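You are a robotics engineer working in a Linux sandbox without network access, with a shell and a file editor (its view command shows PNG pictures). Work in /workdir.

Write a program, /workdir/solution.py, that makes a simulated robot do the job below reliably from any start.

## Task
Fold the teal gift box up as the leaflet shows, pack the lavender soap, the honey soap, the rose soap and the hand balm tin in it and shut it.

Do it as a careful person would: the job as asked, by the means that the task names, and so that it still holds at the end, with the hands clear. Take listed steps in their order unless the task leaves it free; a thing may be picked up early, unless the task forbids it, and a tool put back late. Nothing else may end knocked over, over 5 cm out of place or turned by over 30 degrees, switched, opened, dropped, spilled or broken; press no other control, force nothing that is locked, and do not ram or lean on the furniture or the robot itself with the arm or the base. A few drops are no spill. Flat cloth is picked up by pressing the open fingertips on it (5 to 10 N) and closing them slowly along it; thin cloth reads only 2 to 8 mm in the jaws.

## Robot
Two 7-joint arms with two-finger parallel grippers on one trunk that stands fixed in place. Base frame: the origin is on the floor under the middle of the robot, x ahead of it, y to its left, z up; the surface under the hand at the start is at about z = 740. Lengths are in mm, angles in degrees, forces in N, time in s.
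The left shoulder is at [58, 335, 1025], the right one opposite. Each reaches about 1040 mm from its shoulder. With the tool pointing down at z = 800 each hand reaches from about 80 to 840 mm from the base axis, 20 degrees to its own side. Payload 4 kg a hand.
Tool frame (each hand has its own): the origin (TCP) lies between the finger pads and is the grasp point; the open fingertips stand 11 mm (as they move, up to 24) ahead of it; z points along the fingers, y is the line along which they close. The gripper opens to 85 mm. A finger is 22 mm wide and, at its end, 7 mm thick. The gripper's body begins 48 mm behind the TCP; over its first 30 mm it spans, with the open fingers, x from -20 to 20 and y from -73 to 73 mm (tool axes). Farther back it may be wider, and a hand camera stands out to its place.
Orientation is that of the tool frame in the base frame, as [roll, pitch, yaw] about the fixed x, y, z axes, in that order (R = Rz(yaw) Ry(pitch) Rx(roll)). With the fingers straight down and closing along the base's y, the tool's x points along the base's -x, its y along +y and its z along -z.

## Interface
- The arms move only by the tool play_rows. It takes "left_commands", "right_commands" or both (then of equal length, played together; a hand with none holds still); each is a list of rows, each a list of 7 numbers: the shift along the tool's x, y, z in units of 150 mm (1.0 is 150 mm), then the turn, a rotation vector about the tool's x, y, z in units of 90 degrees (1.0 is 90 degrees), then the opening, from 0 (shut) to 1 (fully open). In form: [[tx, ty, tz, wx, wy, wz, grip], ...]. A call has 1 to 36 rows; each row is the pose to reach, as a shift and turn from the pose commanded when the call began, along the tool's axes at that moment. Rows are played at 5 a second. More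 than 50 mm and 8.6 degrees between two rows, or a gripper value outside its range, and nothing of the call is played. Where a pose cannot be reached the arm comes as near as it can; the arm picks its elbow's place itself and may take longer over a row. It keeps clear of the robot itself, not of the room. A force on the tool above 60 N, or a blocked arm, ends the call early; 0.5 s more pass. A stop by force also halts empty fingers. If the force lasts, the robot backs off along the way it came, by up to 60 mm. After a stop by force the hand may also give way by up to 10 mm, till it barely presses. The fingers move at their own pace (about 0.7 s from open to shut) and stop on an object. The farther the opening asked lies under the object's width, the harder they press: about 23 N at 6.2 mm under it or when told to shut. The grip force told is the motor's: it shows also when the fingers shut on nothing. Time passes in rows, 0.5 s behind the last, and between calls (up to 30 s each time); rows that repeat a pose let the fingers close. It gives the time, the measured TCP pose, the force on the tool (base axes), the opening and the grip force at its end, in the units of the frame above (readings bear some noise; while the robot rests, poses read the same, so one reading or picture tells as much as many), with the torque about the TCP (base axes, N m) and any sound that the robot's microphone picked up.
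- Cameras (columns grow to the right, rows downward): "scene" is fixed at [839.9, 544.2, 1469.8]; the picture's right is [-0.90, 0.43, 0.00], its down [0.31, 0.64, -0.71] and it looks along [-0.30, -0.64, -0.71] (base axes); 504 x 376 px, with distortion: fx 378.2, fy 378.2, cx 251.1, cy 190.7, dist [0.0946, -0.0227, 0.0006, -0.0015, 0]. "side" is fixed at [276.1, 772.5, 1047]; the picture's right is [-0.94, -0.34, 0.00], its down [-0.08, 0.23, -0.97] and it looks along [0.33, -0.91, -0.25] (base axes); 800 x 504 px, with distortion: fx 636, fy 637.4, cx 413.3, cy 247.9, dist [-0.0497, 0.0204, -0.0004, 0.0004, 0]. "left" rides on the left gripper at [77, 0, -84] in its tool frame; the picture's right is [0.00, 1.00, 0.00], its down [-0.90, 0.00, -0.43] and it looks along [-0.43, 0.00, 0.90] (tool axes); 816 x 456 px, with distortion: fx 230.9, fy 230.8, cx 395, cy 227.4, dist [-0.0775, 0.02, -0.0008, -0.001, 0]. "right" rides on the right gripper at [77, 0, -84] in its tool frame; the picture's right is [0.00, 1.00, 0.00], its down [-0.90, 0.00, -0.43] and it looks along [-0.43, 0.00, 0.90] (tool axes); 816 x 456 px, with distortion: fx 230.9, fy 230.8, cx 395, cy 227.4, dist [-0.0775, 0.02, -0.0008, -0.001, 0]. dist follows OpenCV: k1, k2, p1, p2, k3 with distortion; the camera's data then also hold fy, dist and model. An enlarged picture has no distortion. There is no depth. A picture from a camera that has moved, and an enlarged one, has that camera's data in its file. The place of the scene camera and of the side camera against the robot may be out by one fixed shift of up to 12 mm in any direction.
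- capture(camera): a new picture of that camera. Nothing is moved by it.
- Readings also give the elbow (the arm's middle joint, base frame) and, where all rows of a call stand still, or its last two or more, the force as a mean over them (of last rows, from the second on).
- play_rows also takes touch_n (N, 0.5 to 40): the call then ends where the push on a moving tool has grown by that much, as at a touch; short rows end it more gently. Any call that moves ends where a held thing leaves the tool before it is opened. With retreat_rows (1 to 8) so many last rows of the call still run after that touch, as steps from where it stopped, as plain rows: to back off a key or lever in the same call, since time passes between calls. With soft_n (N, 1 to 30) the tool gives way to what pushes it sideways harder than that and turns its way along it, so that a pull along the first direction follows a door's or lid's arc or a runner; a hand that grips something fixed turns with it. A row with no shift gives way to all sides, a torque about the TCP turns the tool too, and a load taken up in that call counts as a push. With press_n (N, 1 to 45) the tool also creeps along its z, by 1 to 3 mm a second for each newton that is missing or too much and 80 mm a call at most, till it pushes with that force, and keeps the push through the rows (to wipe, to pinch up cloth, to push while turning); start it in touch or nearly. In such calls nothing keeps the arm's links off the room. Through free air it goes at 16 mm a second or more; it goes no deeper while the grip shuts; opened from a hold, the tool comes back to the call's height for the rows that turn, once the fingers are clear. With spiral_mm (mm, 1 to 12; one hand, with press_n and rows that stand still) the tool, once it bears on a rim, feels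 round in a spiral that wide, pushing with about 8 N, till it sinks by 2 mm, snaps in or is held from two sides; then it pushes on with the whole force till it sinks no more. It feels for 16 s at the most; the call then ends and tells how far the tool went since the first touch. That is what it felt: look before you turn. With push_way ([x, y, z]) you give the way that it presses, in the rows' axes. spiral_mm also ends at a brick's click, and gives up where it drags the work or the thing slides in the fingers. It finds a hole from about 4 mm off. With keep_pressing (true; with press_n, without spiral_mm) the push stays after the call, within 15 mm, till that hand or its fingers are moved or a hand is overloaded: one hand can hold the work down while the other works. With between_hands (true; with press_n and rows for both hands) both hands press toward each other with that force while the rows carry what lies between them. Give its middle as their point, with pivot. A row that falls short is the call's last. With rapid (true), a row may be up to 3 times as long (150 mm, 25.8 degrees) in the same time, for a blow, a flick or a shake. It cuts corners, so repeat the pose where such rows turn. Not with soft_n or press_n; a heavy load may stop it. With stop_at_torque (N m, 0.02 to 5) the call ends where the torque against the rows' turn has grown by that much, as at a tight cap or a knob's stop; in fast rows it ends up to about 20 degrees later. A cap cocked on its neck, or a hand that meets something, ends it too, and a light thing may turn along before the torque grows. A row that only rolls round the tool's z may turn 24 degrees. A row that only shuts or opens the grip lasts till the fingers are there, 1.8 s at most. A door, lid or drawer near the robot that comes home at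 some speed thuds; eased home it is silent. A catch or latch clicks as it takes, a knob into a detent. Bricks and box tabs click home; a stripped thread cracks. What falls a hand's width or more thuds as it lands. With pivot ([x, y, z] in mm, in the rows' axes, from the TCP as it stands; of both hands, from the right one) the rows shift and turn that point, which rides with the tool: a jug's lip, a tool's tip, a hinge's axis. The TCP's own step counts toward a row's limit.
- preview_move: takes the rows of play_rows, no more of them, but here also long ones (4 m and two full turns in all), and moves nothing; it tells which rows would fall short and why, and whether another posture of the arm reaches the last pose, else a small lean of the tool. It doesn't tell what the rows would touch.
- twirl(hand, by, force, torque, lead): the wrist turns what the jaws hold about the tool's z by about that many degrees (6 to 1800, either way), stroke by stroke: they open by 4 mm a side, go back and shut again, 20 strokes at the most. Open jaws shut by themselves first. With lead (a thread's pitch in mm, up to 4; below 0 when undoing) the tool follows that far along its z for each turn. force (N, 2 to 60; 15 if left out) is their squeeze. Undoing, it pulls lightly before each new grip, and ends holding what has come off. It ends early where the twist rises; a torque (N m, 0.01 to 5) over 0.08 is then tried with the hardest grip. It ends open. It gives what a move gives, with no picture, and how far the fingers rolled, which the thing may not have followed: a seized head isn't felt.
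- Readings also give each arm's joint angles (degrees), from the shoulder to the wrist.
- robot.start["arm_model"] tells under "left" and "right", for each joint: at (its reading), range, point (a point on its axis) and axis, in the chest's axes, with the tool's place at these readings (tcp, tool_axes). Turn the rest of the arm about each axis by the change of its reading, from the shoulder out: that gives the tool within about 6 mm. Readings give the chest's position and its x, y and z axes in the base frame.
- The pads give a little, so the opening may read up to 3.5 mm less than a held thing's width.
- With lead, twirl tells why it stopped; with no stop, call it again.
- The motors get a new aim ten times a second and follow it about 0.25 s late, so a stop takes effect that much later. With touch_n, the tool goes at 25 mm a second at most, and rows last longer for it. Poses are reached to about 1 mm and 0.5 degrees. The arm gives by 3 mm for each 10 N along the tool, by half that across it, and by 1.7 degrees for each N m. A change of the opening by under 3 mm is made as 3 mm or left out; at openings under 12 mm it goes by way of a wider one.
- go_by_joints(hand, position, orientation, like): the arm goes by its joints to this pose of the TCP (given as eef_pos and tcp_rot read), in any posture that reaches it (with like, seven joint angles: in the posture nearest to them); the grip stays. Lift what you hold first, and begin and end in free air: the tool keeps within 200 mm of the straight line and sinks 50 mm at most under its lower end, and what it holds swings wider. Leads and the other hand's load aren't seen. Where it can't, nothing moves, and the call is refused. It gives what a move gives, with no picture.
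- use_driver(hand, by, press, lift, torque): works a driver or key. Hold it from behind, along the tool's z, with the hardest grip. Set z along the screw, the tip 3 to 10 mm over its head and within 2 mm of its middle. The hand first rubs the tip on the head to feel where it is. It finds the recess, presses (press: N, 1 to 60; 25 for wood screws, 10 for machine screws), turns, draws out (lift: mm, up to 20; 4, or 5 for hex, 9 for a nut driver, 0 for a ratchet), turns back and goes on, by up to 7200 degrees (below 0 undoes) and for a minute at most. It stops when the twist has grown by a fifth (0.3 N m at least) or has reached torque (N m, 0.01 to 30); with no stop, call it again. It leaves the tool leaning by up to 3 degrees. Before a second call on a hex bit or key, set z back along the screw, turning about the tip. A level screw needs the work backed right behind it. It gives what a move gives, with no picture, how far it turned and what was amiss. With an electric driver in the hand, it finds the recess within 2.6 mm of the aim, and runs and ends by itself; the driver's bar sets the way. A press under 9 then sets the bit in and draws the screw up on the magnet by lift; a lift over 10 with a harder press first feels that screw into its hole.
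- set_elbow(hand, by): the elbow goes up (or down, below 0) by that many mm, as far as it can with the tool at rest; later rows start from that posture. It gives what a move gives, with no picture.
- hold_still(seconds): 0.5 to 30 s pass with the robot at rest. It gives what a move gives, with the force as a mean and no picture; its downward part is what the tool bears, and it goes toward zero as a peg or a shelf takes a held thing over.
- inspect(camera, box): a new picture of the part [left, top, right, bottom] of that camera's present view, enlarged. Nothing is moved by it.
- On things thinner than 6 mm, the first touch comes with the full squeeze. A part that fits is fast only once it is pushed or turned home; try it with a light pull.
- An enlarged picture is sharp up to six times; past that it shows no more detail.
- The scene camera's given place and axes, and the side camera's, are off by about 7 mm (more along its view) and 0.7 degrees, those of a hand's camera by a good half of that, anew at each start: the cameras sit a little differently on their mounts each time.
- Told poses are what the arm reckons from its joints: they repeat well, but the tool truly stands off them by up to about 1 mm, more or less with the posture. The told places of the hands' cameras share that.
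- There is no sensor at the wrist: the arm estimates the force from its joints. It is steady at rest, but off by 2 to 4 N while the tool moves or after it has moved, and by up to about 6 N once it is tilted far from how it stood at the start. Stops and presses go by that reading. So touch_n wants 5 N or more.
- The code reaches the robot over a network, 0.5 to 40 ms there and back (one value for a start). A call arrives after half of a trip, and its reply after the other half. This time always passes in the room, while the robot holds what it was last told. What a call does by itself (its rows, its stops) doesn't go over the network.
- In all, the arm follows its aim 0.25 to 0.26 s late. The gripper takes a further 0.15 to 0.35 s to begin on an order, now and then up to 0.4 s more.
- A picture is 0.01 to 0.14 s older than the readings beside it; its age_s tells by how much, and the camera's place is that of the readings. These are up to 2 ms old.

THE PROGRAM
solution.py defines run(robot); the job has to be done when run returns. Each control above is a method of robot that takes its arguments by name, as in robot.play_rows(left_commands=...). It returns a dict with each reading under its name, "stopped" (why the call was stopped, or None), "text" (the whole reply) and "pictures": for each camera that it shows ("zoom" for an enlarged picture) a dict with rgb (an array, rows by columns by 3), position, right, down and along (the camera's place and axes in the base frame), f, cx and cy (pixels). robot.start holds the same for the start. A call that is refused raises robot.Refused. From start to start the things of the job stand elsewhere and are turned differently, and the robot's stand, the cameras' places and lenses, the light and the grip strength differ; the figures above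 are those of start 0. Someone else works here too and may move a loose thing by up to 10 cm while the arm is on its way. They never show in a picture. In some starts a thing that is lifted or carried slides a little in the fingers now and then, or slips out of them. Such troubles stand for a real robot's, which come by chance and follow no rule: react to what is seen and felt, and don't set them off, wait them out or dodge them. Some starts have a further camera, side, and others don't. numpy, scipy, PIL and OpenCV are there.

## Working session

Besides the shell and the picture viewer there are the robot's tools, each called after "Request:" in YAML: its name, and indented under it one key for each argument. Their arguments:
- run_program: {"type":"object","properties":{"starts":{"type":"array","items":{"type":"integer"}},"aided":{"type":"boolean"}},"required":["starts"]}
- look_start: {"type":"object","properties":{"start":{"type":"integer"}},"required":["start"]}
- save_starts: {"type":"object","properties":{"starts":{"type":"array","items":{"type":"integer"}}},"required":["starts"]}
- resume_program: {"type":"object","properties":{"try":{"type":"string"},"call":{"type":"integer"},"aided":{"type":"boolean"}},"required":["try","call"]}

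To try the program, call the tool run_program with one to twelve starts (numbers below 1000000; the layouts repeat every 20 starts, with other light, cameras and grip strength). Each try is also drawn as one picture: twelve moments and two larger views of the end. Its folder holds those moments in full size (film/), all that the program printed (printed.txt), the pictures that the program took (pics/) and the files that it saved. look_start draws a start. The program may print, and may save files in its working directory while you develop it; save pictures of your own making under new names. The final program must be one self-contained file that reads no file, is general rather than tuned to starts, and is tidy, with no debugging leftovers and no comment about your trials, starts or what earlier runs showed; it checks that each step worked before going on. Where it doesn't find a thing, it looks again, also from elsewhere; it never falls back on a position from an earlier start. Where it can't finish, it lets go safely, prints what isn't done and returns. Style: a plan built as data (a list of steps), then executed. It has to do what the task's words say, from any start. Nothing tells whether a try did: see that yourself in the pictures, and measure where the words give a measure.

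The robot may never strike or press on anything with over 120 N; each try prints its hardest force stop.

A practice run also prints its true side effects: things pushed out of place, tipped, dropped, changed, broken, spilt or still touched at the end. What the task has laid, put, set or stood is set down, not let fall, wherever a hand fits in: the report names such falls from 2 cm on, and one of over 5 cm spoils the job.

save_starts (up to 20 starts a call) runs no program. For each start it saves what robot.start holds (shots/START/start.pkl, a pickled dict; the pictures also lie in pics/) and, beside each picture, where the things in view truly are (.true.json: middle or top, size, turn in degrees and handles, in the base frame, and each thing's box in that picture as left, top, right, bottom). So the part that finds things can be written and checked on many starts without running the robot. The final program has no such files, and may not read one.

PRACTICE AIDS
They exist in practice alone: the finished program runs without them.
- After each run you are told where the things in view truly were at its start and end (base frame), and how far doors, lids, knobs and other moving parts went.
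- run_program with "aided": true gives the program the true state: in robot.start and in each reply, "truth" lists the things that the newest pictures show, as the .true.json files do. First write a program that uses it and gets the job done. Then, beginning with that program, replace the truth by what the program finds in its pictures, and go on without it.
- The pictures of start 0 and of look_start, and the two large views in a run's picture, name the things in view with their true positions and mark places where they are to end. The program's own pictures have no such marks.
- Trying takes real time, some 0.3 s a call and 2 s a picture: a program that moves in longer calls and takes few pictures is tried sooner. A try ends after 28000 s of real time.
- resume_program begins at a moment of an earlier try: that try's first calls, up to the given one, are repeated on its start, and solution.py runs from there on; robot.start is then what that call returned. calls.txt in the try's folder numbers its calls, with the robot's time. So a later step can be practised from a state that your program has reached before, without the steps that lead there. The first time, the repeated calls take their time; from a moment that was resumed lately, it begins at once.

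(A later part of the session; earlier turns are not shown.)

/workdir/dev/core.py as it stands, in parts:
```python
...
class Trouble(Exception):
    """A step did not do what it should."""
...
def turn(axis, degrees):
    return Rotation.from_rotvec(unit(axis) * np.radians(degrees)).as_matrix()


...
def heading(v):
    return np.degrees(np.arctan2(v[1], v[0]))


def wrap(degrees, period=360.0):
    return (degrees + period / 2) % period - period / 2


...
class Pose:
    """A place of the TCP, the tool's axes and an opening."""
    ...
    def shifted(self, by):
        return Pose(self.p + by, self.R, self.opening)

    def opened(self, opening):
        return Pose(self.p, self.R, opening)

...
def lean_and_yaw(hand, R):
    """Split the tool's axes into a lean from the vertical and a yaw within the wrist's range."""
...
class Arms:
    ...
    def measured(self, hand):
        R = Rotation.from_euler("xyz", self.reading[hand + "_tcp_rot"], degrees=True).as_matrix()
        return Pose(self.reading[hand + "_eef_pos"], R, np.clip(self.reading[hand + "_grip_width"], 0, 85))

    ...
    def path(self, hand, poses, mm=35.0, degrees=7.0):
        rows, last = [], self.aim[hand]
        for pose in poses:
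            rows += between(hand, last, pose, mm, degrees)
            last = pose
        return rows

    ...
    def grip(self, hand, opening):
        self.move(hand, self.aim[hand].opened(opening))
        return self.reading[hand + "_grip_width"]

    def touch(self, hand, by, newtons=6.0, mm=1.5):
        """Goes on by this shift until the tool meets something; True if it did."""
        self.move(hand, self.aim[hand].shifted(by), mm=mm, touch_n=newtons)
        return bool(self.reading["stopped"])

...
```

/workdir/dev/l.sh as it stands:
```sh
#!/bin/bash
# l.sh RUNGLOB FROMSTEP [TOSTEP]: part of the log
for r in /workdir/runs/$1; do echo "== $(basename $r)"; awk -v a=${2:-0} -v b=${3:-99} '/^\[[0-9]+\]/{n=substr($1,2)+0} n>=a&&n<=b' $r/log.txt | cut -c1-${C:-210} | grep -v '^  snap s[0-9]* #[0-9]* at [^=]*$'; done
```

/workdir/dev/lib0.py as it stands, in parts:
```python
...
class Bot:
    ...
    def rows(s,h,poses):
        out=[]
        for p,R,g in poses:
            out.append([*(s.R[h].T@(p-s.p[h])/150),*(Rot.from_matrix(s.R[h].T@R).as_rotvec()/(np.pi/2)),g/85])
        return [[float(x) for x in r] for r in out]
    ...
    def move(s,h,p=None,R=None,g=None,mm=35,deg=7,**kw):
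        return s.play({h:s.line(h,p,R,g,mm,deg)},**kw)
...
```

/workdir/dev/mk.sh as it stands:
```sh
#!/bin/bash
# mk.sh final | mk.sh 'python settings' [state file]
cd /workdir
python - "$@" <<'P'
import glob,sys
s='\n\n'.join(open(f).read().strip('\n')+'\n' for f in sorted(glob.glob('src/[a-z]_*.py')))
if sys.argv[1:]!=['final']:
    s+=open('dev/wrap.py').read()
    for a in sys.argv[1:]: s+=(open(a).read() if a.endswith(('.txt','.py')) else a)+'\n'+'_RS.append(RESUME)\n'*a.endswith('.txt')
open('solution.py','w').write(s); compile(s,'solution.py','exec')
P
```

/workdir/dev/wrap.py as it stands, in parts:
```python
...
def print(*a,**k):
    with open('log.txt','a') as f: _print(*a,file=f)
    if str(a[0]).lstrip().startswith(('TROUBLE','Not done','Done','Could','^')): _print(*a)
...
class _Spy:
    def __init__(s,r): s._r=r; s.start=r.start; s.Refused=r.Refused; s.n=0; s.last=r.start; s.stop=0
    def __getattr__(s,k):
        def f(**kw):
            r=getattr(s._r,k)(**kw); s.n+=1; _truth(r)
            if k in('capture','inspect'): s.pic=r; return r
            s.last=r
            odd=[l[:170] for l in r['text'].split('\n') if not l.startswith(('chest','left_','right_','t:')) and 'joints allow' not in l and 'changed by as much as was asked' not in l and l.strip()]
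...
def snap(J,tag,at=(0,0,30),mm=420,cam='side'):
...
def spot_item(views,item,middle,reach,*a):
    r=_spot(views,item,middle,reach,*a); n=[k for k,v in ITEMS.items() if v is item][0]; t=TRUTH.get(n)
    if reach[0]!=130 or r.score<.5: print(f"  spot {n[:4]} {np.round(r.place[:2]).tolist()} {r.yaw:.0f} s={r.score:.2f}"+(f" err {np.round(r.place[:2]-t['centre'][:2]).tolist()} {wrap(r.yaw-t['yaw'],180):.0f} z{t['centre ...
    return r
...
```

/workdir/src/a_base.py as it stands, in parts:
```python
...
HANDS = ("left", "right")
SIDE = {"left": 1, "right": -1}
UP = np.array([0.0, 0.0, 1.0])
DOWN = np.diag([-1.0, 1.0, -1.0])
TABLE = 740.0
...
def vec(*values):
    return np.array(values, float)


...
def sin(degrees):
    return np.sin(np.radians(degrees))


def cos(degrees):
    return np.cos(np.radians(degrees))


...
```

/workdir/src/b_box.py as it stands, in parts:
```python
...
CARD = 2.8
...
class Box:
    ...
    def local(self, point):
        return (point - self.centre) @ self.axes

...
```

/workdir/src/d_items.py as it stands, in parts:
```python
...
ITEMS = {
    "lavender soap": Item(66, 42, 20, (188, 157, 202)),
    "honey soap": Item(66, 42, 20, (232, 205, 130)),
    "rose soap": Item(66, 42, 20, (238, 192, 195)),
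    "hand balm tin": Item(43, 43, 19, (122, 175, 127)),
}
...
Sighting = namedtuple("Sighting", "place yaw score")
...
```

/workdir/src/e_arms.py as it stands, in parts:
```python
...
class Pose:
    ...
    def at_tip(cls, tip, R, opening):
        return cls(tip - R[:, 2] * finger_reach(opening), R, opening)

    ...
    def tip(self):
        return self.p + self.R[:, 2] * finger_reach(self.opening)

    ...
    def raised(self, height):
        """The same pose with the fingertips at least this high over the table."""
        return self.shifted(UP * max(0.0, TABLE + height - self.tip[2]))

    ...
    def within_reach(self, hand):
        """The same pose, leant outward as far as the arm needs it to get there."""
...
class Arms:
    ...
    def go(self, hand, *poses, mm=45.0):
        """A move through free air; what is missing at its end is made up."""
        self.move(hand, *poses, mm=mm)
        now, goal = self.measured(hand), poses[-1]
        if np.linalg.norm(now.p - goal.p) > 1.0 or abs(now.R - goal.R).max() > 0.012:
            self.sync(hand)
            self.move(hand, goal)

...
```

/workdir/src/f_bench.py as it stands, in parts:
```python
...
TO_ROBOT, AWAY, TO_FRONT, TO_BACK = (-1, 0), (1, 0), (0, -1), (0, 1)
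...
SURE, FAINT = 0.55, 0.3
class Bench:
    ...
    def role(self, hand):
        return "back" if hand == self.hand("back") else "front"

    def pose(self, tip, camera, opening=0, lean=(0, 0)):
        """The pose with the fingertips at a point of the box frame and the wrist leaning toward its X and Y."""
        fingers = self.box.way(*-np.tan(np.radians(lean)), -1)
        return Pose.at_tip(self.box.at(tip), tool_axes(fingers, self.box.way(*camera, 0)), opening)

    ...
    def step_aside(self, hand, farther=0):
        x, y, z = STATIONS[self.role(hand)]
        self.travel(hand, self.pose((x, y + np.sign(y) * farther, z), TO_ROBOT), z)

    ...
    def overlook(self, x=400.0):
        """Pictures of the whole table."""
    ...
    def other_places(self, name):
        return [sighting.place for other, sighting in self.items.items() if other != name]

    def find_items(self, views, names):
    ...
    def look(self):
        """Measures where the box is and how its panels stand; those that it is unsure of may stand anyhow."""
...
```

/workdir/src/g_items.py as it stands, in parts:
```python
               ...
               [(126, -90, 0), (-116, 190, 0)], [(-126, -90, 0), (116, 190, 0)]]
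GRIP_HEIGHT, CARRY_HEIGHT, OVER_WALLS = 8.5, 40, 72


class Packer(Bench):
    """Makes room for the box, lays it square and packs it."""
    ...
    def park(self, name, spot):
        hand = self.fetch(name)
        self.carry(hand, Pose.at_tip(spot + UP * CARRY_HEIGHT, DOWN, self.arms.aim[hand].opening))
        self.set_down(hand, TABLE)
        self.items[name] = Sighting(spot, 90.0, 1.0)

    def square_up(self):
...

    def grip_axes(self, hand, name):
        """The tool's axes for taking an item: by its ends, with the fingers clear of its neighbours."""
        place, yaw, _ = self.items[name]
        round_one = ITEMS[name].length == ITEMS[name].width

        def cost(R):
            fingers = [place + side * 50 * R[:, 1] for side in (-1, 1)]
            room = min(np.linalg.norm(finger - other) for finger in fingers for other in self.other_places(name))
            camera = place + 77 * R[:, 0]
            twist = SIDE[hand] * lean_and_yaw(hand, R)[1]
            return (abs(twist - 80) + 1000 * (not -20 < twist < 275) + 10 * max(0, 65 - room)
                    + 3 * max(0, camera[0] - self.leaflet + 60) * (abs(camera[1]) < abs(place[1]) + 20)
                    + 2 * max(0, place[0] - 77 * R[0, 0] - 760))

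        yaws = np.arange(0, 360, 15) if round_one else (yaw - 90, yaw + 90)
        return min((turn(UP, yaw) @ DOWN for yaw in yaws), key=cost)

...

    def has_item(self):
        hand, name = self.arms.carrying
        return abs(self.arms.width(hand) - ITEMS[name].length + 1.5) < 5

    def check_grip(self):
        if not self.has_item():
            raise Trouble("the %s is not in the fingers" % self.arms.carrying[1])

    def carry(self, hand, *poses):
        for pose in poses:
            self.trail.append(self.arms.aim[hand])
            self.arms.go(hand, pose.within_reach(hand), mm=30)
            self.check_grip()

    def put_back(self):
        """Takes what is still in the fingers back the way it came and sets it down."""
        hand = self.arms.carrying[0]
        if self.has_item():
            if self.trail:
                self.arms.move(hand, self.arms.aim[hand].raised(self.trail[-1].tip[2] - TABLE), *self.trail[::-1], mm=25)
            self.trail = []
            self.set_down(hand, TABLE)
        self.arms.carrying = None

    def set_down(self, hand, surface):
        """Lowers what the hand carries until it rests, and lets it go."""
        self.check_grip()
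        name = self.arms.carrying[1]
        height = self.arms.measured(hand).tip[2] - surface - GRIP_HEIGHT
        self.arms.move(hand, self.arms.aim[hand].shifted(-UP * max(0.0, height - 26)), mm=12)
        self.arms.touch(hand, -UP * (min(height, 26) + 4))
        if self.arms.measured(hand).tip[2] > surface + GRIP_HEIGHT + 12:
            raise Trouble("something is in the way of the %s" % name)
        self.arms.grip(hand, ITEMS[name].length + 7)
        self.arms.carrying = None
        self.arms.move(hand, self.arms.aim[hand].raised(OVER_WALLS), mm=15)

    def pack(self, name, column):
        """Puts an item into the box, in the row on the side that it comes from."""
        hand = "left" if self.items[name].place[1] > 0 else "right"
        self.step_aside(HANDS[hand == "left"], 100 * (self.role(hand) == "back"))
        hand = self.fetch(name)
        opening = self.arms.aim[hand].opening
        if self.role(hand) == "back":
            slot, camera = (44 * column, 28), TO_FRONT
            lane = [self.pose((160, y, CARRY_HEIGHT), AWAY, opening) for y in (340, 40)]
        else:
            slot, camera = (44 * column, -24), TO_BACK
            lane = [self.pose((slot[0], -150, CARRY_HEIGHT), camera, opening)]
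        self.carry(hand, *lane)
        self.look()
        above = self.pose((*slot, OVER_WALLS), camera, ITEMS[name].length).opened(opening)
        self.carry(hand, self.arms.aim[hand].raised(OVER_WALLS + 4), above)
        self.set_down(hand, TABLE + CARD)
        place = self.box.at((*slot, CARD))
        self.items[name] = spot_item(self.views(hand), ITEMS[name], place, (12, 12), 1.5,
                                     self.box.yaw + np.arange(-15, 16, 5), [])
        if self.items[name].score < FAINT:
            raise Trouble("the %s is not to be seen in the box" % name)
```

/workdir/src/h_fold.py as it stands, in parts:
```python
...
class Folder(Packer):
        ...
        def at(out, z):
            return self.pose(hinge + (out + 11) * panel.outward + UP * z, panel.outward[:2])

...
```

```bash
cd /workdir && C=420 dev/l.sh '062_start11' 25 25 | head -16; C=420 dev/l.sh '062_start16' 24 24 | head -14
```

```text
== 062_start11
[25] pack the rose soap #349 t=653 wall=902
   #352 t=661 R[287.1 -373.9 201.8] F[1 -2 2] w85 right hand out of reach, approached as far as the arm can: row 10 (row 10: joint 7 at its end (1 is at the shoulder); short by 26.0 mm and 1.0 degrees)
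Could not pack the rose soap: a move was cut short: out of reach.
   ^ step 25 call #352
  snap fail #353 at [426.0 -35.0] 357.4 err [0.2 -0.2] -0.6
   #359 t=667 R[300.3 -379.7 144.1] F[-2 0 1] w85 right hand out of reach, approached as far as the arm can: row 2 (row 2: joint 7 at its end (1 is at the shoulder); short by 11.0 mm and 1.0 degrees)
Could not pack the rose soap: a move was cut short: out of reach.
   ^ step 25 call #359
  snap fail #360 at [426.0 -35.0] 357.4 err [0.2 -0.2] -0.6
   #366 t=674 R[302.3 -382.2 132.2] F[0 -1 1] w85 right hand out of reach, approached as far as the arm can: row 1 (row 1: joint 7 at its end (1 is at the shoulder); short by 11.0 mm and 1.0 degrees)
Could not pack the rose soap: a move was cut short: out of reach.
   ^ step 25 call #366
  snap fail #367 at [426.0 -35.0] 357.4 err [0.2 -0.2] -0.6
   #373 t=680 R[304.3 -382.7 125.8] F[0 -1 0] w85 right hand out of reach, approached as far as the arm can: row 1 (row 1: joint 7 at its end (1 is at the shoulder); short by 27.0 mm and 1.0 degrees)
Could not pack the rose soap: a move was cut short: out of reach.
== 062_start16
[24] pack the honey soap #288 t=578 wall=824
   #291 t=586 L[269.0 303.6 200.9] F[-1 2 0] w85 left hand out of reach, approached as far as the arm can: row 16 (row 16: joint 7 at its end (1 is at the shoulder); short by 7.0 mm and 2.0 degrees)
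Could not pack the honey soap: a move was cut short: out of reach.
   ^ step 24 call #291
  snap fail #292 at [521.0 -28.0] 357.7 err [-0.7 0.8] -0.3
   #298 t=592 L[270.3 310.4 104.7] F[0 2 2] w85 left hand out of reach, approached as far as the arm can: row 3 (row 3: joint 7 at its end (1 is at the shoulder); short by 6.0 mm and 1.0 degrees)
Could not pack the honey soap: a move was cut short: out of reach.
   ^ step 24 call #298
  snap fail #299 at [521.0 -28.0] 357.7 err [-0.7 0.8] -0.3
   #305 t=598 L[269.3 310.4 105.2] F[0 1 1] w85 left hand out of reach, approached as far as the arm can: row 1 (row 1: joint 7 at its end (1 is at the shoulder); short by 7.0 mm and 1.0 degrees)
Could not pack the honey soap: a move was cut short: out of reach.
   ^ step 24 call #305
  snap fail #306 at [521.0 -28.0] 357.7 err [-0.7 0.8] -0.3
```

```bash
cd /workdir && for r in runs/062_*; do echo -n "$(basename $r): "; awk '/^\[[0-9]+\]/{n=substr($1,2)+0; if(n==4||n==5||n==10||n==16||n==17||n==20) printf "| %d:", n} (n==4||n==5||n==10||n==16||n==17||n==20){ if(/left the tool/) printf " LEFT"; if(/look/) for(i=1;i<=NF;i++) if((n==4&&$i~/^ns=/)||(n==5&&$i~/^fs=/)||(n==10&&$i~/^(wt|iw)=/)||(n==16&&$i~/^nwg=/)||(n==17&&$i~/^fwg=/)||(n==20&&$i~/^fla=/)) printf " %s",$i}' $r/log.txt; echo; done; grep -h "look(" runs/062_*/log.txt | sed -E 's/.*look\(([0-9]+)\/.*err \[([-0-9.]+) ([-0-9.]+)\].*/\1 \2 \3/' | awk '{if($1<m||!m)m=$1; e=sqrt($2*$2+$3*$3); if(e>2.5)print "big",$0} END{print "min inliers",m}'
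```

```text
062_start0: | 4: LEFT ns=15/16| 5: fs=14/14| 10: wt=15/22 iw=5/0| 16: nwg=21/19| 17: fwg=22/22| 20: fla=17/18
062_start11: | 4: ns=10/9| 5: fs=14/15| 10: wt=13/22 iw=8/-0| 16: nwg=12/13| 17: fwg=19/16| 20: fla=15/13
062_start12: | 4: ns=12/12| 5: fs=13/13| 10: wt=7/18 iw=8/-1| 16: nwg=19/19| 17: fwg=22/20| 20: fla=14/13
062_start13: | 4: ns=12/12| 5: fs=14/14| 10: wt=11/22 iw=7/-0| 16: nwg=19/18| 17: fwg=22/22| 20: fla=18/19
062_start14: | 4: ns=12/12| 5: fs=14/14| 10: wt=13/21 iw=4/-1| 16: nwg=17/16| 17: fwg=16/16| 20: fla=15/14
062_start15: | 4: ns=13/12| 5: fs=13/14| 10: wt=19/22 iw=9/2| 16: nwg=18/18| 17: fwg=21/22| 20: fla=21/19
062_start16: | 4: ns=15/13| 5: fs=14/14| 10: wt=16/19 iw=4/2| 16: nwg=17/18| 17: fwg=24/21| 20: fla=20/20
062_start17: | 4: ns=14/12| 5: fs=15/15| 10: wt=15/24 iw=4/1| 16: nwg=13/13| 17: fwg=23/19| 20: fla=20/20
big 198 -0.2 -4.5
big 145 -0.4 2.6
big 177 0.1 -2.8
min inliers 120
```

```bash
cd /workdir && python - <<'P'
import pickle,glob
f=sorted(glob.glob('shots/*/start.pkl'))
print(len(f))
s=pickle.load(open(f[0],'rb'))
m=s['arm_model']
for h in ('left','right'):
    j=m[h]
    print(h, j.keys() if isinstance(j,dict) else type(j))
    js=j['joints'] if 'joints' in j else j
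    for q in js: print('  ',q)
P
ls dev
```

```text
20
left dict_keys(['at', 'range', 'point', 'axis', 'slides', 'tcp', 'tool_axes'])
   at
   range
   point
   axis
   slides
   tcp
   tool_axes
right dict_keys(['at', 'range', 'point', 'axis', 'slides', 'tcp', 'tool_axes'])
   at
   range
   point
   axis
   slides
   tcp
   tool_axes
core.py
dbg.py
dry.py
fr.py
l.sh
lib.py
lib0.py
m.py
mk.sh
ortho_starts.py
p.sh
t1.py
t2.py
t3.py
t4.py
v1.py
v2.py
v3.py
v4.py
v5.py
wrap.py
x1.py
x2.py
x3.py
```

```bash
cd /workdir && python - <<'P'
import pickle,glob
s=pickle.load(open('shots/0/start.pkl','rb'))
m=s['arm_model']
for h in ('left','right'):
    for k,v in m[h].items(): print(h,k,v)
P
cat dev/dry.py | head -70
```

```text
left at [-17.29, 33.52, -53.79, 87.41, 27.66, 73.15, 139.91]
left range [[-175.0, 175.0], [-126.0, 126.0], [-175.0, 175.0], [2.0, 145.0], [-175.0, 175.0], [-117.0, 117.0], [-175.0, 175.0]]
left point [[60.0, 330.0, -128.4], [58.4, 335.1, 0.0], [167.4, 375.8, 175.4], [275.4, 405.4, 353.6], [425.2, 272.2, 296.4], [502.8, 206.8, 265.9], [502.8, 206.3, 98.4]]
left axis [[0.0, 0.0, -1.0], [-0.2972, 0.9548, 0.0], [0.5273, 0.1642, 0.8337], [0.4667, 0.764, -0.4456], [0.7332, -0.6159, -0.2882], [0.643, 0.7659, -0.0012], [0.0005, -0.002, -1.0]]
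left slides [False, False, False, False, False, False, False]
left tcp [502.8, 206.0, -43.6]
left tool_axes [[-1.0, -0.0014, -0.0005], [-0.0014, 1.0, -0.002], [0.0005, -0.002, -1.0]]
right at [-45.98, 35.51, -86.49, 89.36, 35.48, 88.5, 139.18]
right range [[-175.0, 175.0], [-126.0, 126.0], [-175.0, 175.0], [2.0, 145.0], [-175.0, 175.0], [-117.0, 117.0], [-175.0, 175.0]]
right point [[60.0, -330.0, -128.4], [56.1, -333.7, 0.0], [136.5, -426.0, 171.2], [218.1, -509.9, 346.2], [372.5, -369.8, 344.4], [452.6, -300.5, 341.6], [452.5, -300.4, 174.1]]
right axis [[0.0, 0.0, 1.0], [0.7191, 0.695, 0.0], [-0.4037, 0.4177, -0.814], [-0.5206, 0.6267, 0.5798], [-0.7568, -0.6531, 0.0265], [-0.6534, 0.757, -0.0005], [-0.0001, 0.0006, 1.0]]
right slides [False, False, False, False, False, False, False]
right tcp [452.5, -300.5, 32.1]
right tool_axes [[-1.0, 0.0005, -0.0001], [0.0005, 1.0, -0.0006], [0.0001, -0.0006, -1.0]]
"""dry run with an ideal robot: reach of the wrist per step, row limits"""
import sys,glob; sys.path.insert(0,'/workdir/dev')
exec('\n\n'.join(open(f).read() for f in sorted(glob.glob('/workdir/src/[a-z]_*.py'))))
class Fake:
    class Refused(Exception): pass
    def __init__(s):
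        s.P={h:Pose((400,280*SIDE[h],1000),DOWN,85) for h in HANDS}; s.t=0; s.log={h:[] for h in HANDS}; s.start=s.rd(); s.W={}
    def rd(s,stopped=None):
        d={'text':'click','stopped':stopped,'t':s.t}
        for h,p in s.P.items():
            d[h+'_eef_pos']=p.p; d[h+'_tcp_rot']=Rotation.from_matrix(p.R).as_euler('xyz',degrees=True); d[h+'_grip_width']=p.opening+(10.5 if JJ and JJ[0].arms.carrying and JJ[0].arms.carrying[0]==h else 0); d[h+'_grip_width']=max(d[h+'_grip_width'],0); d[h+'_joint angles']=[0]*7; d[h+'_wrist_force']=[0,0,0]; d[h+'_grip_force']=20
        return d
    def play_rows(s,**k):
        for h in HANDS:
            rows=k.get(h+'_commands')
            if not rows: continue
            a=prev=s.P[h]
            if 'touch_n' in k: rows=rows[:max(1,int(len(rows)*.75))]
            for r in rows:
                p=Pose(a.p+a.R@vec(*r[:3])*150,a.R@Rotation.from_rotvec(vec(*r[3:6])*np.pi/2).as_matrix(),r[6]*85)
                d=np.linalg.norm(p.p-prev.p); g=np.degrees(Rotation.from_matrix(prev.R.T@p.R).magnitude())
                if d>50 or g>8.6: print('ROW LIMIT',d,g)
                s.log[h].append((np.linalg.norm(p.p-310*p.R[:,2]-vec(58,335*SIDE[h],1025)),SIDE[h]*lean_and_yaw(h,p.R)[1])); prev=p
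            s.P[h]=p
        s.t+=.5+.2*len(rows or k['left_commands'])
        return s.rd('touch' if k.get('touch_n',10)!=10 else None)
    def hold_still(s,seconds): s.t+=seconds; return s.rd()
JJ=[]
def dry(x,mirror,y=-30):
    R=Fake(); J=Folder(R); JJ[:]=[J]
    J.box=Box((x,y*mirror,TABLE),90-90*mirror,mirror); J.goal=J.box; J.leaflet=x+232
    J.items={n:Sighting(vec(x+dx,yy*mirror,TABLE),90.,1.) for n,dx,yy in zip(ITEMS,(0,110,0,110),(410,410,-410,-410))}
    J.look=lambda *a,**k:None; J.views=lambda *a:[]
    globals()['spot_item']=lambda v,i,m,*a:Sighting(m*[1,1,0]+UP*TABLE,90.,1.)
    out=[]
    for i,st in list(enumerate(PLAN))[3:]:
        R.log={h:[] for h in HANDS}; t0=R.t
        J.hold(st.hold); st.action(J,*st.arguments)
        L=np.array(R.log['left']+R.log['right']).reshape(-1,2)
        out.append('%3.0f-%3.0f %4.0f..%3.0f %2.0fs'%(L[:,0].min(),L[:,0].max(),L[:,1].min(),L[:,1].max(),R.t-t0) if len(L) else '')
    return out
if __name__=='__main__':
    cols=[dry(x,m) for x,m in((410,1),(500,1),(530,-1))]
    for i,st in list(enumerate(PLAN))[3:]: print('%2d %-22s'%(i,st.what[:22]),' | '.join(c[i-3] for c in cols))
```

```bash
cd /workdir && python - <<'P'
import json,glob,numpy as np
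for s in range(20):
    T={}
    for f in glob.glob(f'shots/{s}/pics/*.true.json'):
        d=json.load(open(f)); d=d if isinstance(d,list) else d.get('things',d)
        for t in d: T[t['name']]=t
    L=T.get('leaflet')
    if s==0: print(L)
    o=f'{s:2d} '
    if L: o+=f"leaf {L['centre'][:2]} {L['yaw']:.0f} "
    for n in ('lavender soap','honey soap','rose soap','hand balm tin'):
        t=T.get(n)
        if t:
            d=''
            if L:
                a=np.radians(L['yaw']); u=np.array([np.cos(a),np.sin(a)]); v=np.array([-u[1],u[0]]); r=np.array(t['centre'][:2])-L['centre'][:2]
                d=np.hypot(max(abs(r@u)-L['size'][0]/2,0),max(abs(r@v)-L['size'][1]/2,0))
                d=f' d{d:.0f}'
            o+=f"| {t['centre'][0]:.0f},{t['centre'][1]:.0f} {t['yaw']%180:.0f}{d}"
    print(o, [n for n in T if 'gift' not in n and n not in ('leaflet','lavender soap','honey soap','rose soap','hand balm tin')])
P
```

```text
None
 0 | 534,323 78| 711,193 38| 530,-406 40| 633,-309 16 []
 1 | 465,315 169| 742,319 30| 586,-377 99| 787,-363 134 []
 2 | 454,336 87| 561,257 19| 458,-249 154| 660,-359 13 []
 3 | 601,455 30| 317,418 149| 695,-134 6| 486,-169 22 []
 4 | 438,329 43| 677,379 169| 469,-200 95| 611,-381 65 []
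 5 | 437,441 144| 665,243 80| 428,-259 57| 596,-339 58 []
 6 | 302,227 108| 542,274 23| 351,-457 178| 280,-267 70 []
 7 | 395,343 36| 514,407 10| 529,-238 167| 614,-308 102 []
 8 | 494,234 130| 584,230 52| 629,-374 154| 519,-356 165 []
 9 | 489,262 142| 648,228 114| 442,-360 122| 780,-364 29 []
10 | 647,265 173| 526,297 158| 592,-441 32| 535,-345 89 []
11 | 614,245 155| 389,302 11| 671,-442 99| 582,-352 46 []
12 | 407,320 152| 521,372 141| 448,-347 158| 571,-295 159 []
13 | 506,527 99| 448,419 173| 607,-203 92| 490,-190 60 []
14 | 460,347 74| 599,211 55| 466,-416 85| 671,-437 138 []
15 | 501,346 175| 631,357 121| 670,-286 56| 540,-270 128 []
16 | 465,185 31| 757,285 80| 634,-410 106| 774,-456 140 []
17 | 590,228 111| 492,371 93| 371,-356 130| 546,-320 120 []
18 | 556,408 63| 383,352 108| 456,-384 101| 494,-291 44 []
19 | 729,345 122| 642,313 173| 557,-161 113| 607,-330 57 []
```

```bash
cd /workdir && grep -l -i leaflet shots/*/pics/*.json runs/06*/pics/*.json 2>/dev/null | head -3; python - <<'P'
import pickle,glob
seen={}
for f in sorted(glob.glob('/workdir/runs/*/look*.pkl')):
    r=f.split('/')[-2].split('start')[1]
    if r in seen: continue
    T=pickle.load(open(f,'rb'))[7]
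    if 'leaflet' in T: seen[r]=T['leaflet']
for r,t in seen.items(): print(r,{k:t[k] for k in t if k in('centre','yaw','size','tilt')})
P
ls runs/062_start11/film | head -20
```

```text
3 {'centre': [775.0, 167.0, 873.0], 'size': [420.0, 193.0, 265.0], 'yaw': -84.0, 'tilt': 0}
1 {'centre': [863.0, -37.0, 873.0], 'size': [420.0, 193.0, 265.0], 'yaw': -87.0, 'tilt': 0}
5 {'centre': [861.0, -35.0, 873.0], 'size': [420.0, 193.0, 265.0], 'yaw': -102.0, 'tilt': 0}
6 {'centre': [791.0, -107.0, 873.0], 'size': [420.0, 193.0, 265.0], 'yaw': -94.0, 'tilt': 0}
7 {'centre': [801.0, 185.0, 873.0], 'size': [420.0, 193.0, 265.0], 'yaw': -95.0, 'tilt': 0}
10 {'centre': [883.0, -78.0, 873.0], 'size': [420.0, 193.0, 265.0], 'yaw': -81.0, 'tilt': 0}
8 {'centre': [871.0, 49.0, 873.0], 'size': [420.0, 193.0, 265.0], 'yaw': -86.0, 'tilt': 0}
9 {'centre': [897.0, -40.0, 873.0], 'size': [420.0, 193.0, 265.0], 'yaw': -80.0, 'tilt': 0}
0 {'centre': [844.0, -177.0, 873.0], 'size': [420.0, 193.0, 265.0], 'yaw': -90.0, 'tilt': 0}
11 {'centre': [768.0, -122.0, 873.0], 'size': [420.0, 193.0, 265.0], 'yaw': -98.0, 'tilt': 0}
12 {'centre': [909.0, -18.0, 873.0], 'size': [420.0, 193.0, 265.0], 'yaw': -104.0, 'tilt': 0}
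14 {'centre': [858.0, 23.0, 873.0], 'size': [420.0, 193.0, 265.0], 'yaw': -75.0, 'tilt': 0}
15 {'centre': [900.0, 4.0, 873.0], 'size': [420.0, 193.0, 265.0], 'yaw': -80.0, 'tilt': 0}
17 {'centre': [807.0, 20.0, 873.0], 'size': [420.0, 193.0, 265.0], 'yaw': -86.0, 'tilt': 0}
00_0s.png
01_20s.png
02_58s.png
03_83s.png
04_111s.png
05_159s.png
06_210s.png
07_301s.png
08_373s.png
09_470s.png
10_645s.png
11_683s.png
```

View /workdir/runs/062_start11/film.png

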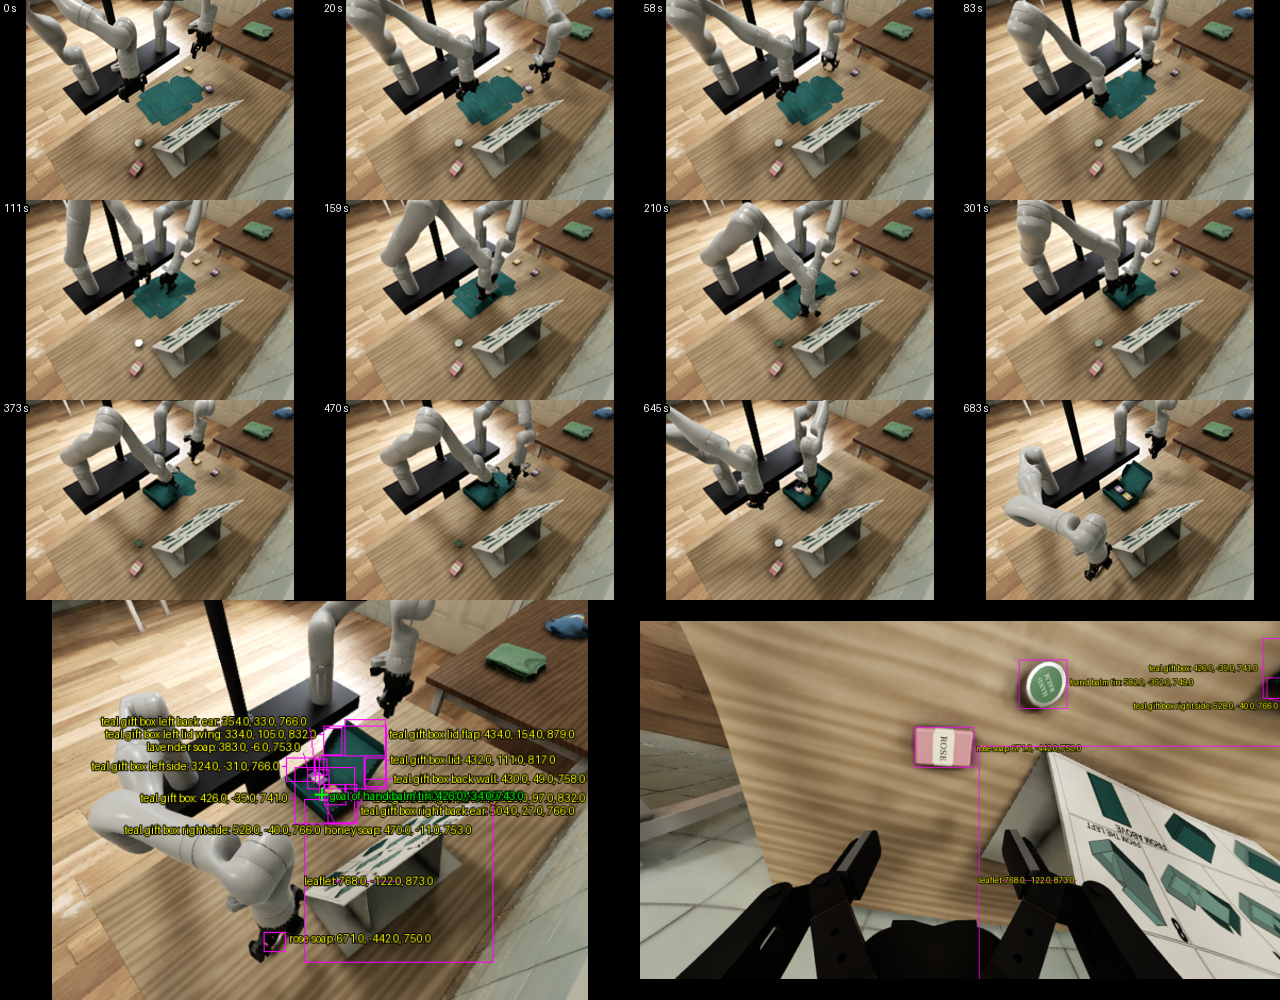

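```bash
cd /workdir && for s in 0 11 13 17; do echo "== $s"; grep -B3 -A4 -E "^Could not (pack|make).*(left the tool|not in the fingers)" runs/062_start$s/log.txt | grep -v "snap\|\^ step" | cut -c1-150; done | head -70
```

```text
== 0
[1] make room for the box #10 t=14 wall=20
  spot lave [534.0, 322.0] 78 s=0.88 err [0.0, -0.0] 0 z750 tilt0
   #17 t=31 L[33.0 452.8 38.5] F[0 1 0] w54 stopped in row 14 (left hand): the held thing left the tool; the commanded pose is now the measured one
Could not make room for the box: a move was cut short: stopped in row 14 (left hand): the held thing left the tool; the commanded pose is now the meas
  spot lave [534.0, 366.0] 160 s=0.89 err [2.0, -1.0] 0 z750 tilt0
  spot lave [533.0, 366.0] 160 s=0.88 err [0.0, -1.0] 0 z750 tilt0
--
  spot lave [477.0, -13.0] 1 s=0.90 err [1.0, -4.0] -1 z753 tilt0
[24] pack the honey soap #325 t=626 wall=873
  spot hone [662.0, 410.0] 90 s=0.86 err [-0.0, -1.0] 0 z750 tilt0
Could not pack the honey soap: the honey soap is not in the fingers.
  spot hone [680.0, 432.0] 90 s=0.86 err [-2.0, -0.0] 0 z750 tilt0
  spot hone [682.0, 432.0] 90 s=0.85 err [-0.0, -0.0] 0 z750 tilt0
== 11
  spot hand [584.0, -352.0] 0 s=0.93 err [2.0, 0.0] -46 z749 tilt0
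[1] make room for the box #10 t=14 wall=21
  spot lave [613.0, 246.0] 156 s=0.94 err [-1.0, 1.0] 1 z750 tilt0
Could not make room for the box: the lavender soap is not in the fingers.
  spot lave [584.0, 310.0] 154 s=0.90 err [-2.0, -0.0] -1 z750 tilt0
  spot lave [586.0, 310.0] 154 s=0.93 err [-0.0, 0.0] -1 z750 tilt0
--
[23] pack the lavender soap #286 t=559 wall=802
  spot lave [554.0, 410.0] 90 s=0.94 err [-2.0, 1.0] 0 z750 tilt0
   #298 t=580 L[140.9 384.3 38.9] F[0 0 0] w54 stopped in row 14 (left hand): the held thing left the tool; the commanded pose is now the measured one
Could not pack the lavender soap: a move was cut short: stopped in row 14 (left hand): the held thing left the tool; the commanded pose is now the mea
  spot lave [574.0, 366.0] 172 s=0.93 err [-0.0, 2.0] 0 z750 tilt0
  spot lave [574.0, 364.0] 172 s=0.94 err [-0.0, -0.0] 0 z750 tilt0
== 13
[23] pack the lavender soap #274 t=548 wall=781
  spot lave [506.0, 528.0] 98 s=0.91 err [-0.0, 1.0] -1 z750 tilt0
   #286 t=567 L[13.3 546.1 37.9] F[0 -1 -1] w54 stopped in row 3 (left hand): the held thing left the tool; the commanded pose is now the measured one
Could not pack the lavender soap: a move was cut short: stopped in row 3 (left hand): the held thing left the tool; the commanded pose is now the meas
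  spot lave [497.0, 530.0] 102 s=0.93 err [0.0, 0.0] 0 z750 tilt0
  look(137/141) #302 at [518.0 -18.0] 2.4 err [0.3 0.1] -0.6 fbe=82/86
--
  spot hand [490.0, -290.0] 0 s=0.94 err [0.0, -1.0] 45 z749 tilt0
  look(162/169) #360 at [518.0 -18.0] 2.7 err [0.2 -0.2] -0.3 fwg=85/90
   #362 t=672 R[43.4 -60.4 71.8] F[0 1 -2] w31 stopped in row 4 (right hand): the held thing left the tool; the commanded pose is now the measured one
Could not pack the hand balm tin: a move was cut short: stopped in row 4 (right hand): the held thing left the tool; the commanded pose is now the mea
  spot hand [522.0, -342.0] 0 s=0.16 err [-44.0, -224.0] 60 z749 tilt0
  spot hand [520.0, -344.0] 0 s=0.08 err [-46.0, -226.0] 60 z749 tilt0
== 17
  spot rose [441.0, -63.0] 1 s=0.62 err [1.0, -0.0] 0 z753 tilt0
[26] pack the hand balm tin #339 t=630 wall=916
  spot hand [547.0, -320.0] 0 s=0.94 err [1.0, 0.0] 60 z749 tilt0
Could not pack the hand balm tin: the hand balm tin is not in the fingers.
  spot hand [520.0, -275.0] 0 s=0.91 err [0.0, 0.0] 61 z749 tilt0
  spot hand [520.0, -276.0] 0 s=0.94 err [0.0, -1.0] 61 z749 tilt0
```

```bash
cd /workdir && C=170 dev/l.sh '062_start13' 26 26; cat runs/062_start13/printed.txt | head; grep -c . runs/062_start13/calls.txt; sed -n 352,364p runs/062_start13/calls.txt
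```

```text
== 062_start13
[26] pack the hand balm tin #349 t=657 wall=907
  spot hand [490.0, -290.0] 0 s=0.94 err [0.0, -1.0] 45 z749 tilt0
  look(162/169) #360 at [518.0 -18.0] 2.7 err [0.2 -0.2] -0.3 fwg=85/90
   #362 t=672 R[43.4 -60.4 71.8] F[0 1 -2] w31 stopped in row 4 (right hand): the held thing left the tool; the commanded pose is now the measured one
Could not pack the hand balm tin: a move was cut short: stopped in row 4 (right hand): the held thing left the tool; the commanded pose is now the measured one.
   ^ step 26 call #362
  snap fail #363 at [518.0 -18.0] 2.7 err [0.2 -0.2] -0.3
  spot hand [522.0, -342.0] 0 s=0.16 err [-44.0, -224.0] 60 z749 tilt0
  spot hand [520.0, -344.0] 0 s=0.08 err [-46.0, -226.0] 60 z749 tilt0
  spot hand [568.0, -120.0] 0 s=0.93 err [1.0, -1.0] 60 z749 tilt0
  spot hand [566.0, -120.0] 0 s=0.93 err [-0.0, -1.0] 60 z749 tilt0
  look(429/449) #385 at [518.0 -18.0] 2.7 err [0.0 -0.2] -0.3 fwg=89/90
  spot hand [563.0, -40.0] 0 s=0.90 err [-1.0, -0.0] 72 z752 tilt0
Could not pack the lavender soap: a move was cut short: stopped in row 3 (left hand): the held thing left the tool; the commanded pose is now the measured one.
   ^ step 23 call #286
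Could not pack the hand balm tin: a move was cut short: stopped in row 4 (right hand): the held thing left the tool; the commanded pose is now the measured one.
   ^ step 26 call #362
Done: the box is folded, packed and shut.
420
352 662.6 s play_rows
353 662.7 s capture
354 664.2 s play_rows
355 665.7 s play_rows
356 666.8 s play_rows
357 667.9 s play_rows
358 669.6 s play_rows
359 669.6 s capture
360 669.6 s capture
361 670.6 s play_rows
362 671.7 s play_rows
363 671.8 s inspect
364 672.9 s play_rows
```

```bash
cd /workdir && cp -r src src_062 && python - <<'P'
s=open('src/g_items.py').read()
s=s.replace('''GRIP_HEIGHT, CARRY_HEIGHT, OVER_WALLS = 8.5, 40, 72
''','''SLOTS = [(-44, 28), (44, 28), (-44, -24), (44, -24)]
GRIP_HEIGHT, CARRY_HEIGHT, OVER_WALLS = 8.5, 40, 72


def rim(middle, yaw, length, width):
    """Points all round a rectangle on the table."""
    t = np.linspace(-0.5, 0.5, 21)
    sides = [side for end in (-0.5, 0.5) for side in (np.c_[t, 0 * t + end, 0 * t], np.c_[0 * t + end, t, 0 * t])]
    return middle + (np.vstack(sides) * [length, width, 0]) @ turn(UP, yaw).T
''')
s=s.replace('''        self.carry(hand, Pose.at_tip(spot + UP * CARRY_HEIGHT, DOWN, self.arms.aim[hand].opening))
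        self.set_down(hand, TABLE)
        self.items[name] = Sighting(spot, 90.0, 1.0)
''','''        R = turn(UP, 90 * SIDE[hand]) @ DOWN
        self.carry(hand, Pose.at_tip(spot + UP * CARRY_HEIGHT, R, self.arms.aim[hand].opening))
        self.set_down(hand, TABLE)
        self.items[name] = Sighting(spot, 0.0, 1.0)
''')
a=s.index("    def grip_axes"); b=s.index("    def has_item")
s=s[:a]+'''    def by_box(self, name):
        """Whether an item lies in the folded box, or so near it that a hand has to mind the walls."""
        x, y, _ = self.box.local(self.items[name].place)
        return self.box.angles["front wall"] > 45 and abs(x) < 200 and -160 < y < 100

    def hand_for(self, name):
        return self.hand("front") if self.by_box(name) else "left" if self.items[name].place[1] > 0 else "right"

    def grip_axes(self, hand, name):
        """The tool's axes for taking an item: by its ends, with the fingers clear of its neighbours."""
        (place, yaw, _), item = self.items[name], ITEMS[name]
        obstacles = np.vstack([rim(seen.place, seen.yaw, *ITEMS[other][:2]) for other, seen in self.items.items()
                               if other != name] + [rim(self.box.centre, self.box.yaw, 198, 122)] * int(self.by_box(name)))

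        def cost(R):
            across, along, _ = abs((obstacles - place) @ R).T
            room = np.hypot(np.maximum(across - 11, 0), np.maximum(abs(along - item.length / 2 - 12) - 8, 0)).min()
            camera = place + 77 * R[:, 0]
            twist = SIDE[hand] * lean_and_yaw(hand, R)[1]
            return (abs(twist - 90) + 1000 * (not 30 < twist < 275) + 15 * max(0, 15 - room)
                    + 3 * max(0, camera[0] - self.leaflet + 60) * (abs(camera[1]) < abs(place[1]) + 20)
                    + 2 * max(0, place[0] - 77 * R[0, 0] - 760))

        yaws = np.arange(0, 360, 15) if item.length == item.width else (yaw - 90, yaw + 90)
        return min((turn(UP, yaw) @ DOWN for yaw in yaws), key=cost)

    def locate(self, name):
        """Brings a hand over the item, with its camera above it, and measures where it lies."""
        item = ITEMS[name]
        for _ in range(5):
            place, hand = self.items[name].place, self.hand_for(name)
            R = self.grip_axes(hand, name)
            hover = Pose(place - 50 * R[:, 0] + UP * 110, R, 85).within_reach(hand)
            height = 100 if max(self.box.angles.values()) < 20 else 200
            far = np.linalg.norm((hover.p - self.arms.aim[hand].p)[:2]) > 120
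            way = [pose.raised(height).within_reach(hand) for pose in (self.arms.aim[hand], hover) if far]
            self.arms.go(hand, *way, hover)
            views, taken = self.views(hand), self.other_places(name)
            rough = spot_item(views, item, place, (130, 130), 2.5, np.arange(0, 180, 10), taken)
            fine = spot_item(views, item, rough.place, (6, 6), 1, rough.yaw + np.arange(-8, 9, 2), taken)
            near = np.linalg.norm(fine.place - place) < 25
            if fine.score > (FAINT if near else SURE):
                self.items[name] = fine
                if near:
                    return hand
            else:
                self.find_items(self.overlook(), [name])
        raise Trouble("the %s is not to be found" % name)

    def fetch(self, name):
        """Picks an item up; returns the hand that holds it."""
        hand, item = self.locate(name), ITEMS[name]
        R = min((self.grip_axes(hand, name) @ turn(UP, half) for half in (0, 180)),
                key=lambda R: abs(R - self.arms.aim[hand].R).sum())
        spare, height = (8, OVER_WALLS) if self.by_box(name) else (15, CARRY_HEIGHT)
        grasp = Pose.at_tip(self.items[name].place + UP * GRIP_HEIGHT, R, item.length).opened(item.length + spare)
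        self.arms.go(hand, grasp.shifted(UP * height).within_reach(hand), mm=25)
        if self.arms.touch(hand, grasp.p - self.arms.aim[hand].p, 10, 4):
            raise Trouble("the fingers met something at the %s" % name)
        self.arms.carrying, self.trail = (hand, name), []
        self.arms.grip(hand, item.length - 12)
        self.arms.move(hand, self.arms.aim[hand].shifted(UP * (height - GRIP_HEIGHT)), mm=12)
        self.check_grip()
        return hand

'''+s[b:]
a=s.index("    def put_back"); b=s.index("    def set_down")
s=s[:a]+'''    def put_back(self):
        """Takes what is still in the fingers back the way it came and sets it down."""
        hand, name = self.arms.carrying
        if self.has_item():
            if self.trail:
                self.arms.move(hand, self.arms.aim[hand].raised(self.trail[-1].tip[2] - TABLE), *self.trail[::-1], mm=25)
            self.trail = []
            self.set_down(hand, TABLE)
        self.arms.carrying, last = None, self.arms.measured(hand)
        self.items[name] = Sighting(vec(*last.tip[:2], TABLE), heading(last.R[:, 1]), 0.0)

'''+s[b:]
a=s.index("    def pack(")
s=s[:a]+'''    def pack(self, name):
        """Puts an item into the box, in the row on the side that it comes from."""
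        other = HANDS[self.hand_for(name) == "left"]
        self.step_aside(other, 100 * (self.role(other) == "front"))
        hand = self.fetch(name)
        opening, side = self.arms.aim[hand].opening, self.box.local(self.items[name].place)[1]
        free = [slot for slot in SLOTS if all(np.linalg.norm(self.box.local(place)[:2] - slot) > 30
                                              for place in self.other_places(name))]
        slot = min(free, key=lambda slot: abs(slot[1] - side))
        camera = TO_FRONT if self.role(hand) == "back" else TO_BACK
        if self.role(hand) == "back":
            self.carry(hand, *[self.pose((160, y, CARRY_HEIGHT), AWAY, opening) for y in (340, 40)])
        elif not self.by_box(name):
            self.carry(hand, self.pose((slot[0], -150, CARRY_HEIGHT), camera, opening))
        self.look()
        above = self.pose((*slot, OVER_WALLS), camera, ITEMS[name].length).opened(opening)
        self.carry(hand, self.arms.aim[hand].raised(OVER_WALLS + 4), above)
        self.set_down(hand, TABLE + CARD)
        place = self.box.at((*slot, CARD))
        self.items[name] = spot_item(self.views(hand), ITEMS[name], place, (12, 12), 1.5,
                                     self.box.yaw + np.arange(-15, 16, 5), [])
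        if self.items[name].score < FAINT:
            raise Trouble("the %s is not to be seen in the box" % name)
'''
open('src/g_items.py','w').write(s)
s=open('src/i_plan.py').read()
for n in ("lavender soap","honey soap","rose soap","hand balm tin"):
    s=s.replace('("%s", -1))'%n,'("%s",))'%n).replace('("%s", 1))'%n,'("%s",))'%n)
open('src/i_plan.py','w').write(s)
s=open('dev/wrap.py').read()
s=s.replace("            s.last=r\n","            s.last=r\n            for h in HANDS:\n                j=r[h+'_joint angles']\n                if max(abs(j[6]),abs(j[4]),abs(j[2]),abs(j[0]))>166 or abs(j[5])>110 or j[3]>140:\n                    if (_STEP[0],h) not in _JW: _JW.add((_STEP[0],h)); print('   joints',h,np.round(j).astype(int).tolist(),'#%d'%s.n)\n")
s=s.replace("JOB=[]\n","JOB=[]; _JW=set()\n")
open('dev/wrap.py','w').write(s)
P
grep -n "pack the" src/i_plan.py; cat > dev/x4.py <<'P'
# lets the item go at chosen places of its way, once each
DROPS=globals().get('DROPS',{})
_carry0=Packer.carry
def _dcarry(J,hand,*poses):
    name=J.arms.carrying[1]
    if name in DROPS and len(poses)==2 and poses[0].tip[2]>TABLE+60:
        t=DROPS.pop(name); _carry0(J,hand,poses[0]); rows=J.arms.path(hand,[poses[1]],30); n=len(rows)
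        mid=Pose(poses[0].p+t*(poses[1].p-poses[0].p),rows[min(n-1,int(t*n))].R,poses[1].opening)
        _carry0(J,hand,mid); J.arms.grip(hand,ITEMS[name].length+14); J.arms.grip(hand,20); snap(J,'drop'); print('   dropped at',np.round(J.box.local(mid.tip)))
        raise Trouble('let go')
    _carry0(J,hand,*poses)
Packer.carry=_dcarry
P
ls runs/062_start16/state2[3-6]* runs/062_start11/state2[3-6]* runs/062_start14/state2[3-6]*
```

```text
31:    Step("pack the lavender soap", None, Folder.pack, ("lavender soap",)),
32:    Step("pack the honey soap", None, Folder.pack, ("honey soap",)),
33:    Step("pack the rose soap", None, Folder.pack, ("rose soap",)),
34:    Step("pack the hand balm tin", None, Folder.pack, ("hand balm tin",)),
runs/062_start11/state23_286.txt
runs/062_start11/state24_326.txt
runs/062_start11/state25_349.txt
runs/062_start14/state23_270.txt
runs/062_start14/state24_293.txt
runs/062_start14/state25_313.txt
runs/062_start14/state26_336.txt
runs/062_start16/state23_265.txt
runs/062_start16/state24_288.txt
```

```bash
cd /workdir && dev/mk.sh 'DROPS={"lavender soap":.75,"honey soap":.95,"rose soap":.9,"hand balm tin":.62};FILM_AT=((0,0,30),330)' runs/062_start16/state24_288.txt runs/062_start11/state25_349.txt runs/062_start14/state23_270.txt dev/x4.py && echo built
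```

```text
built
```

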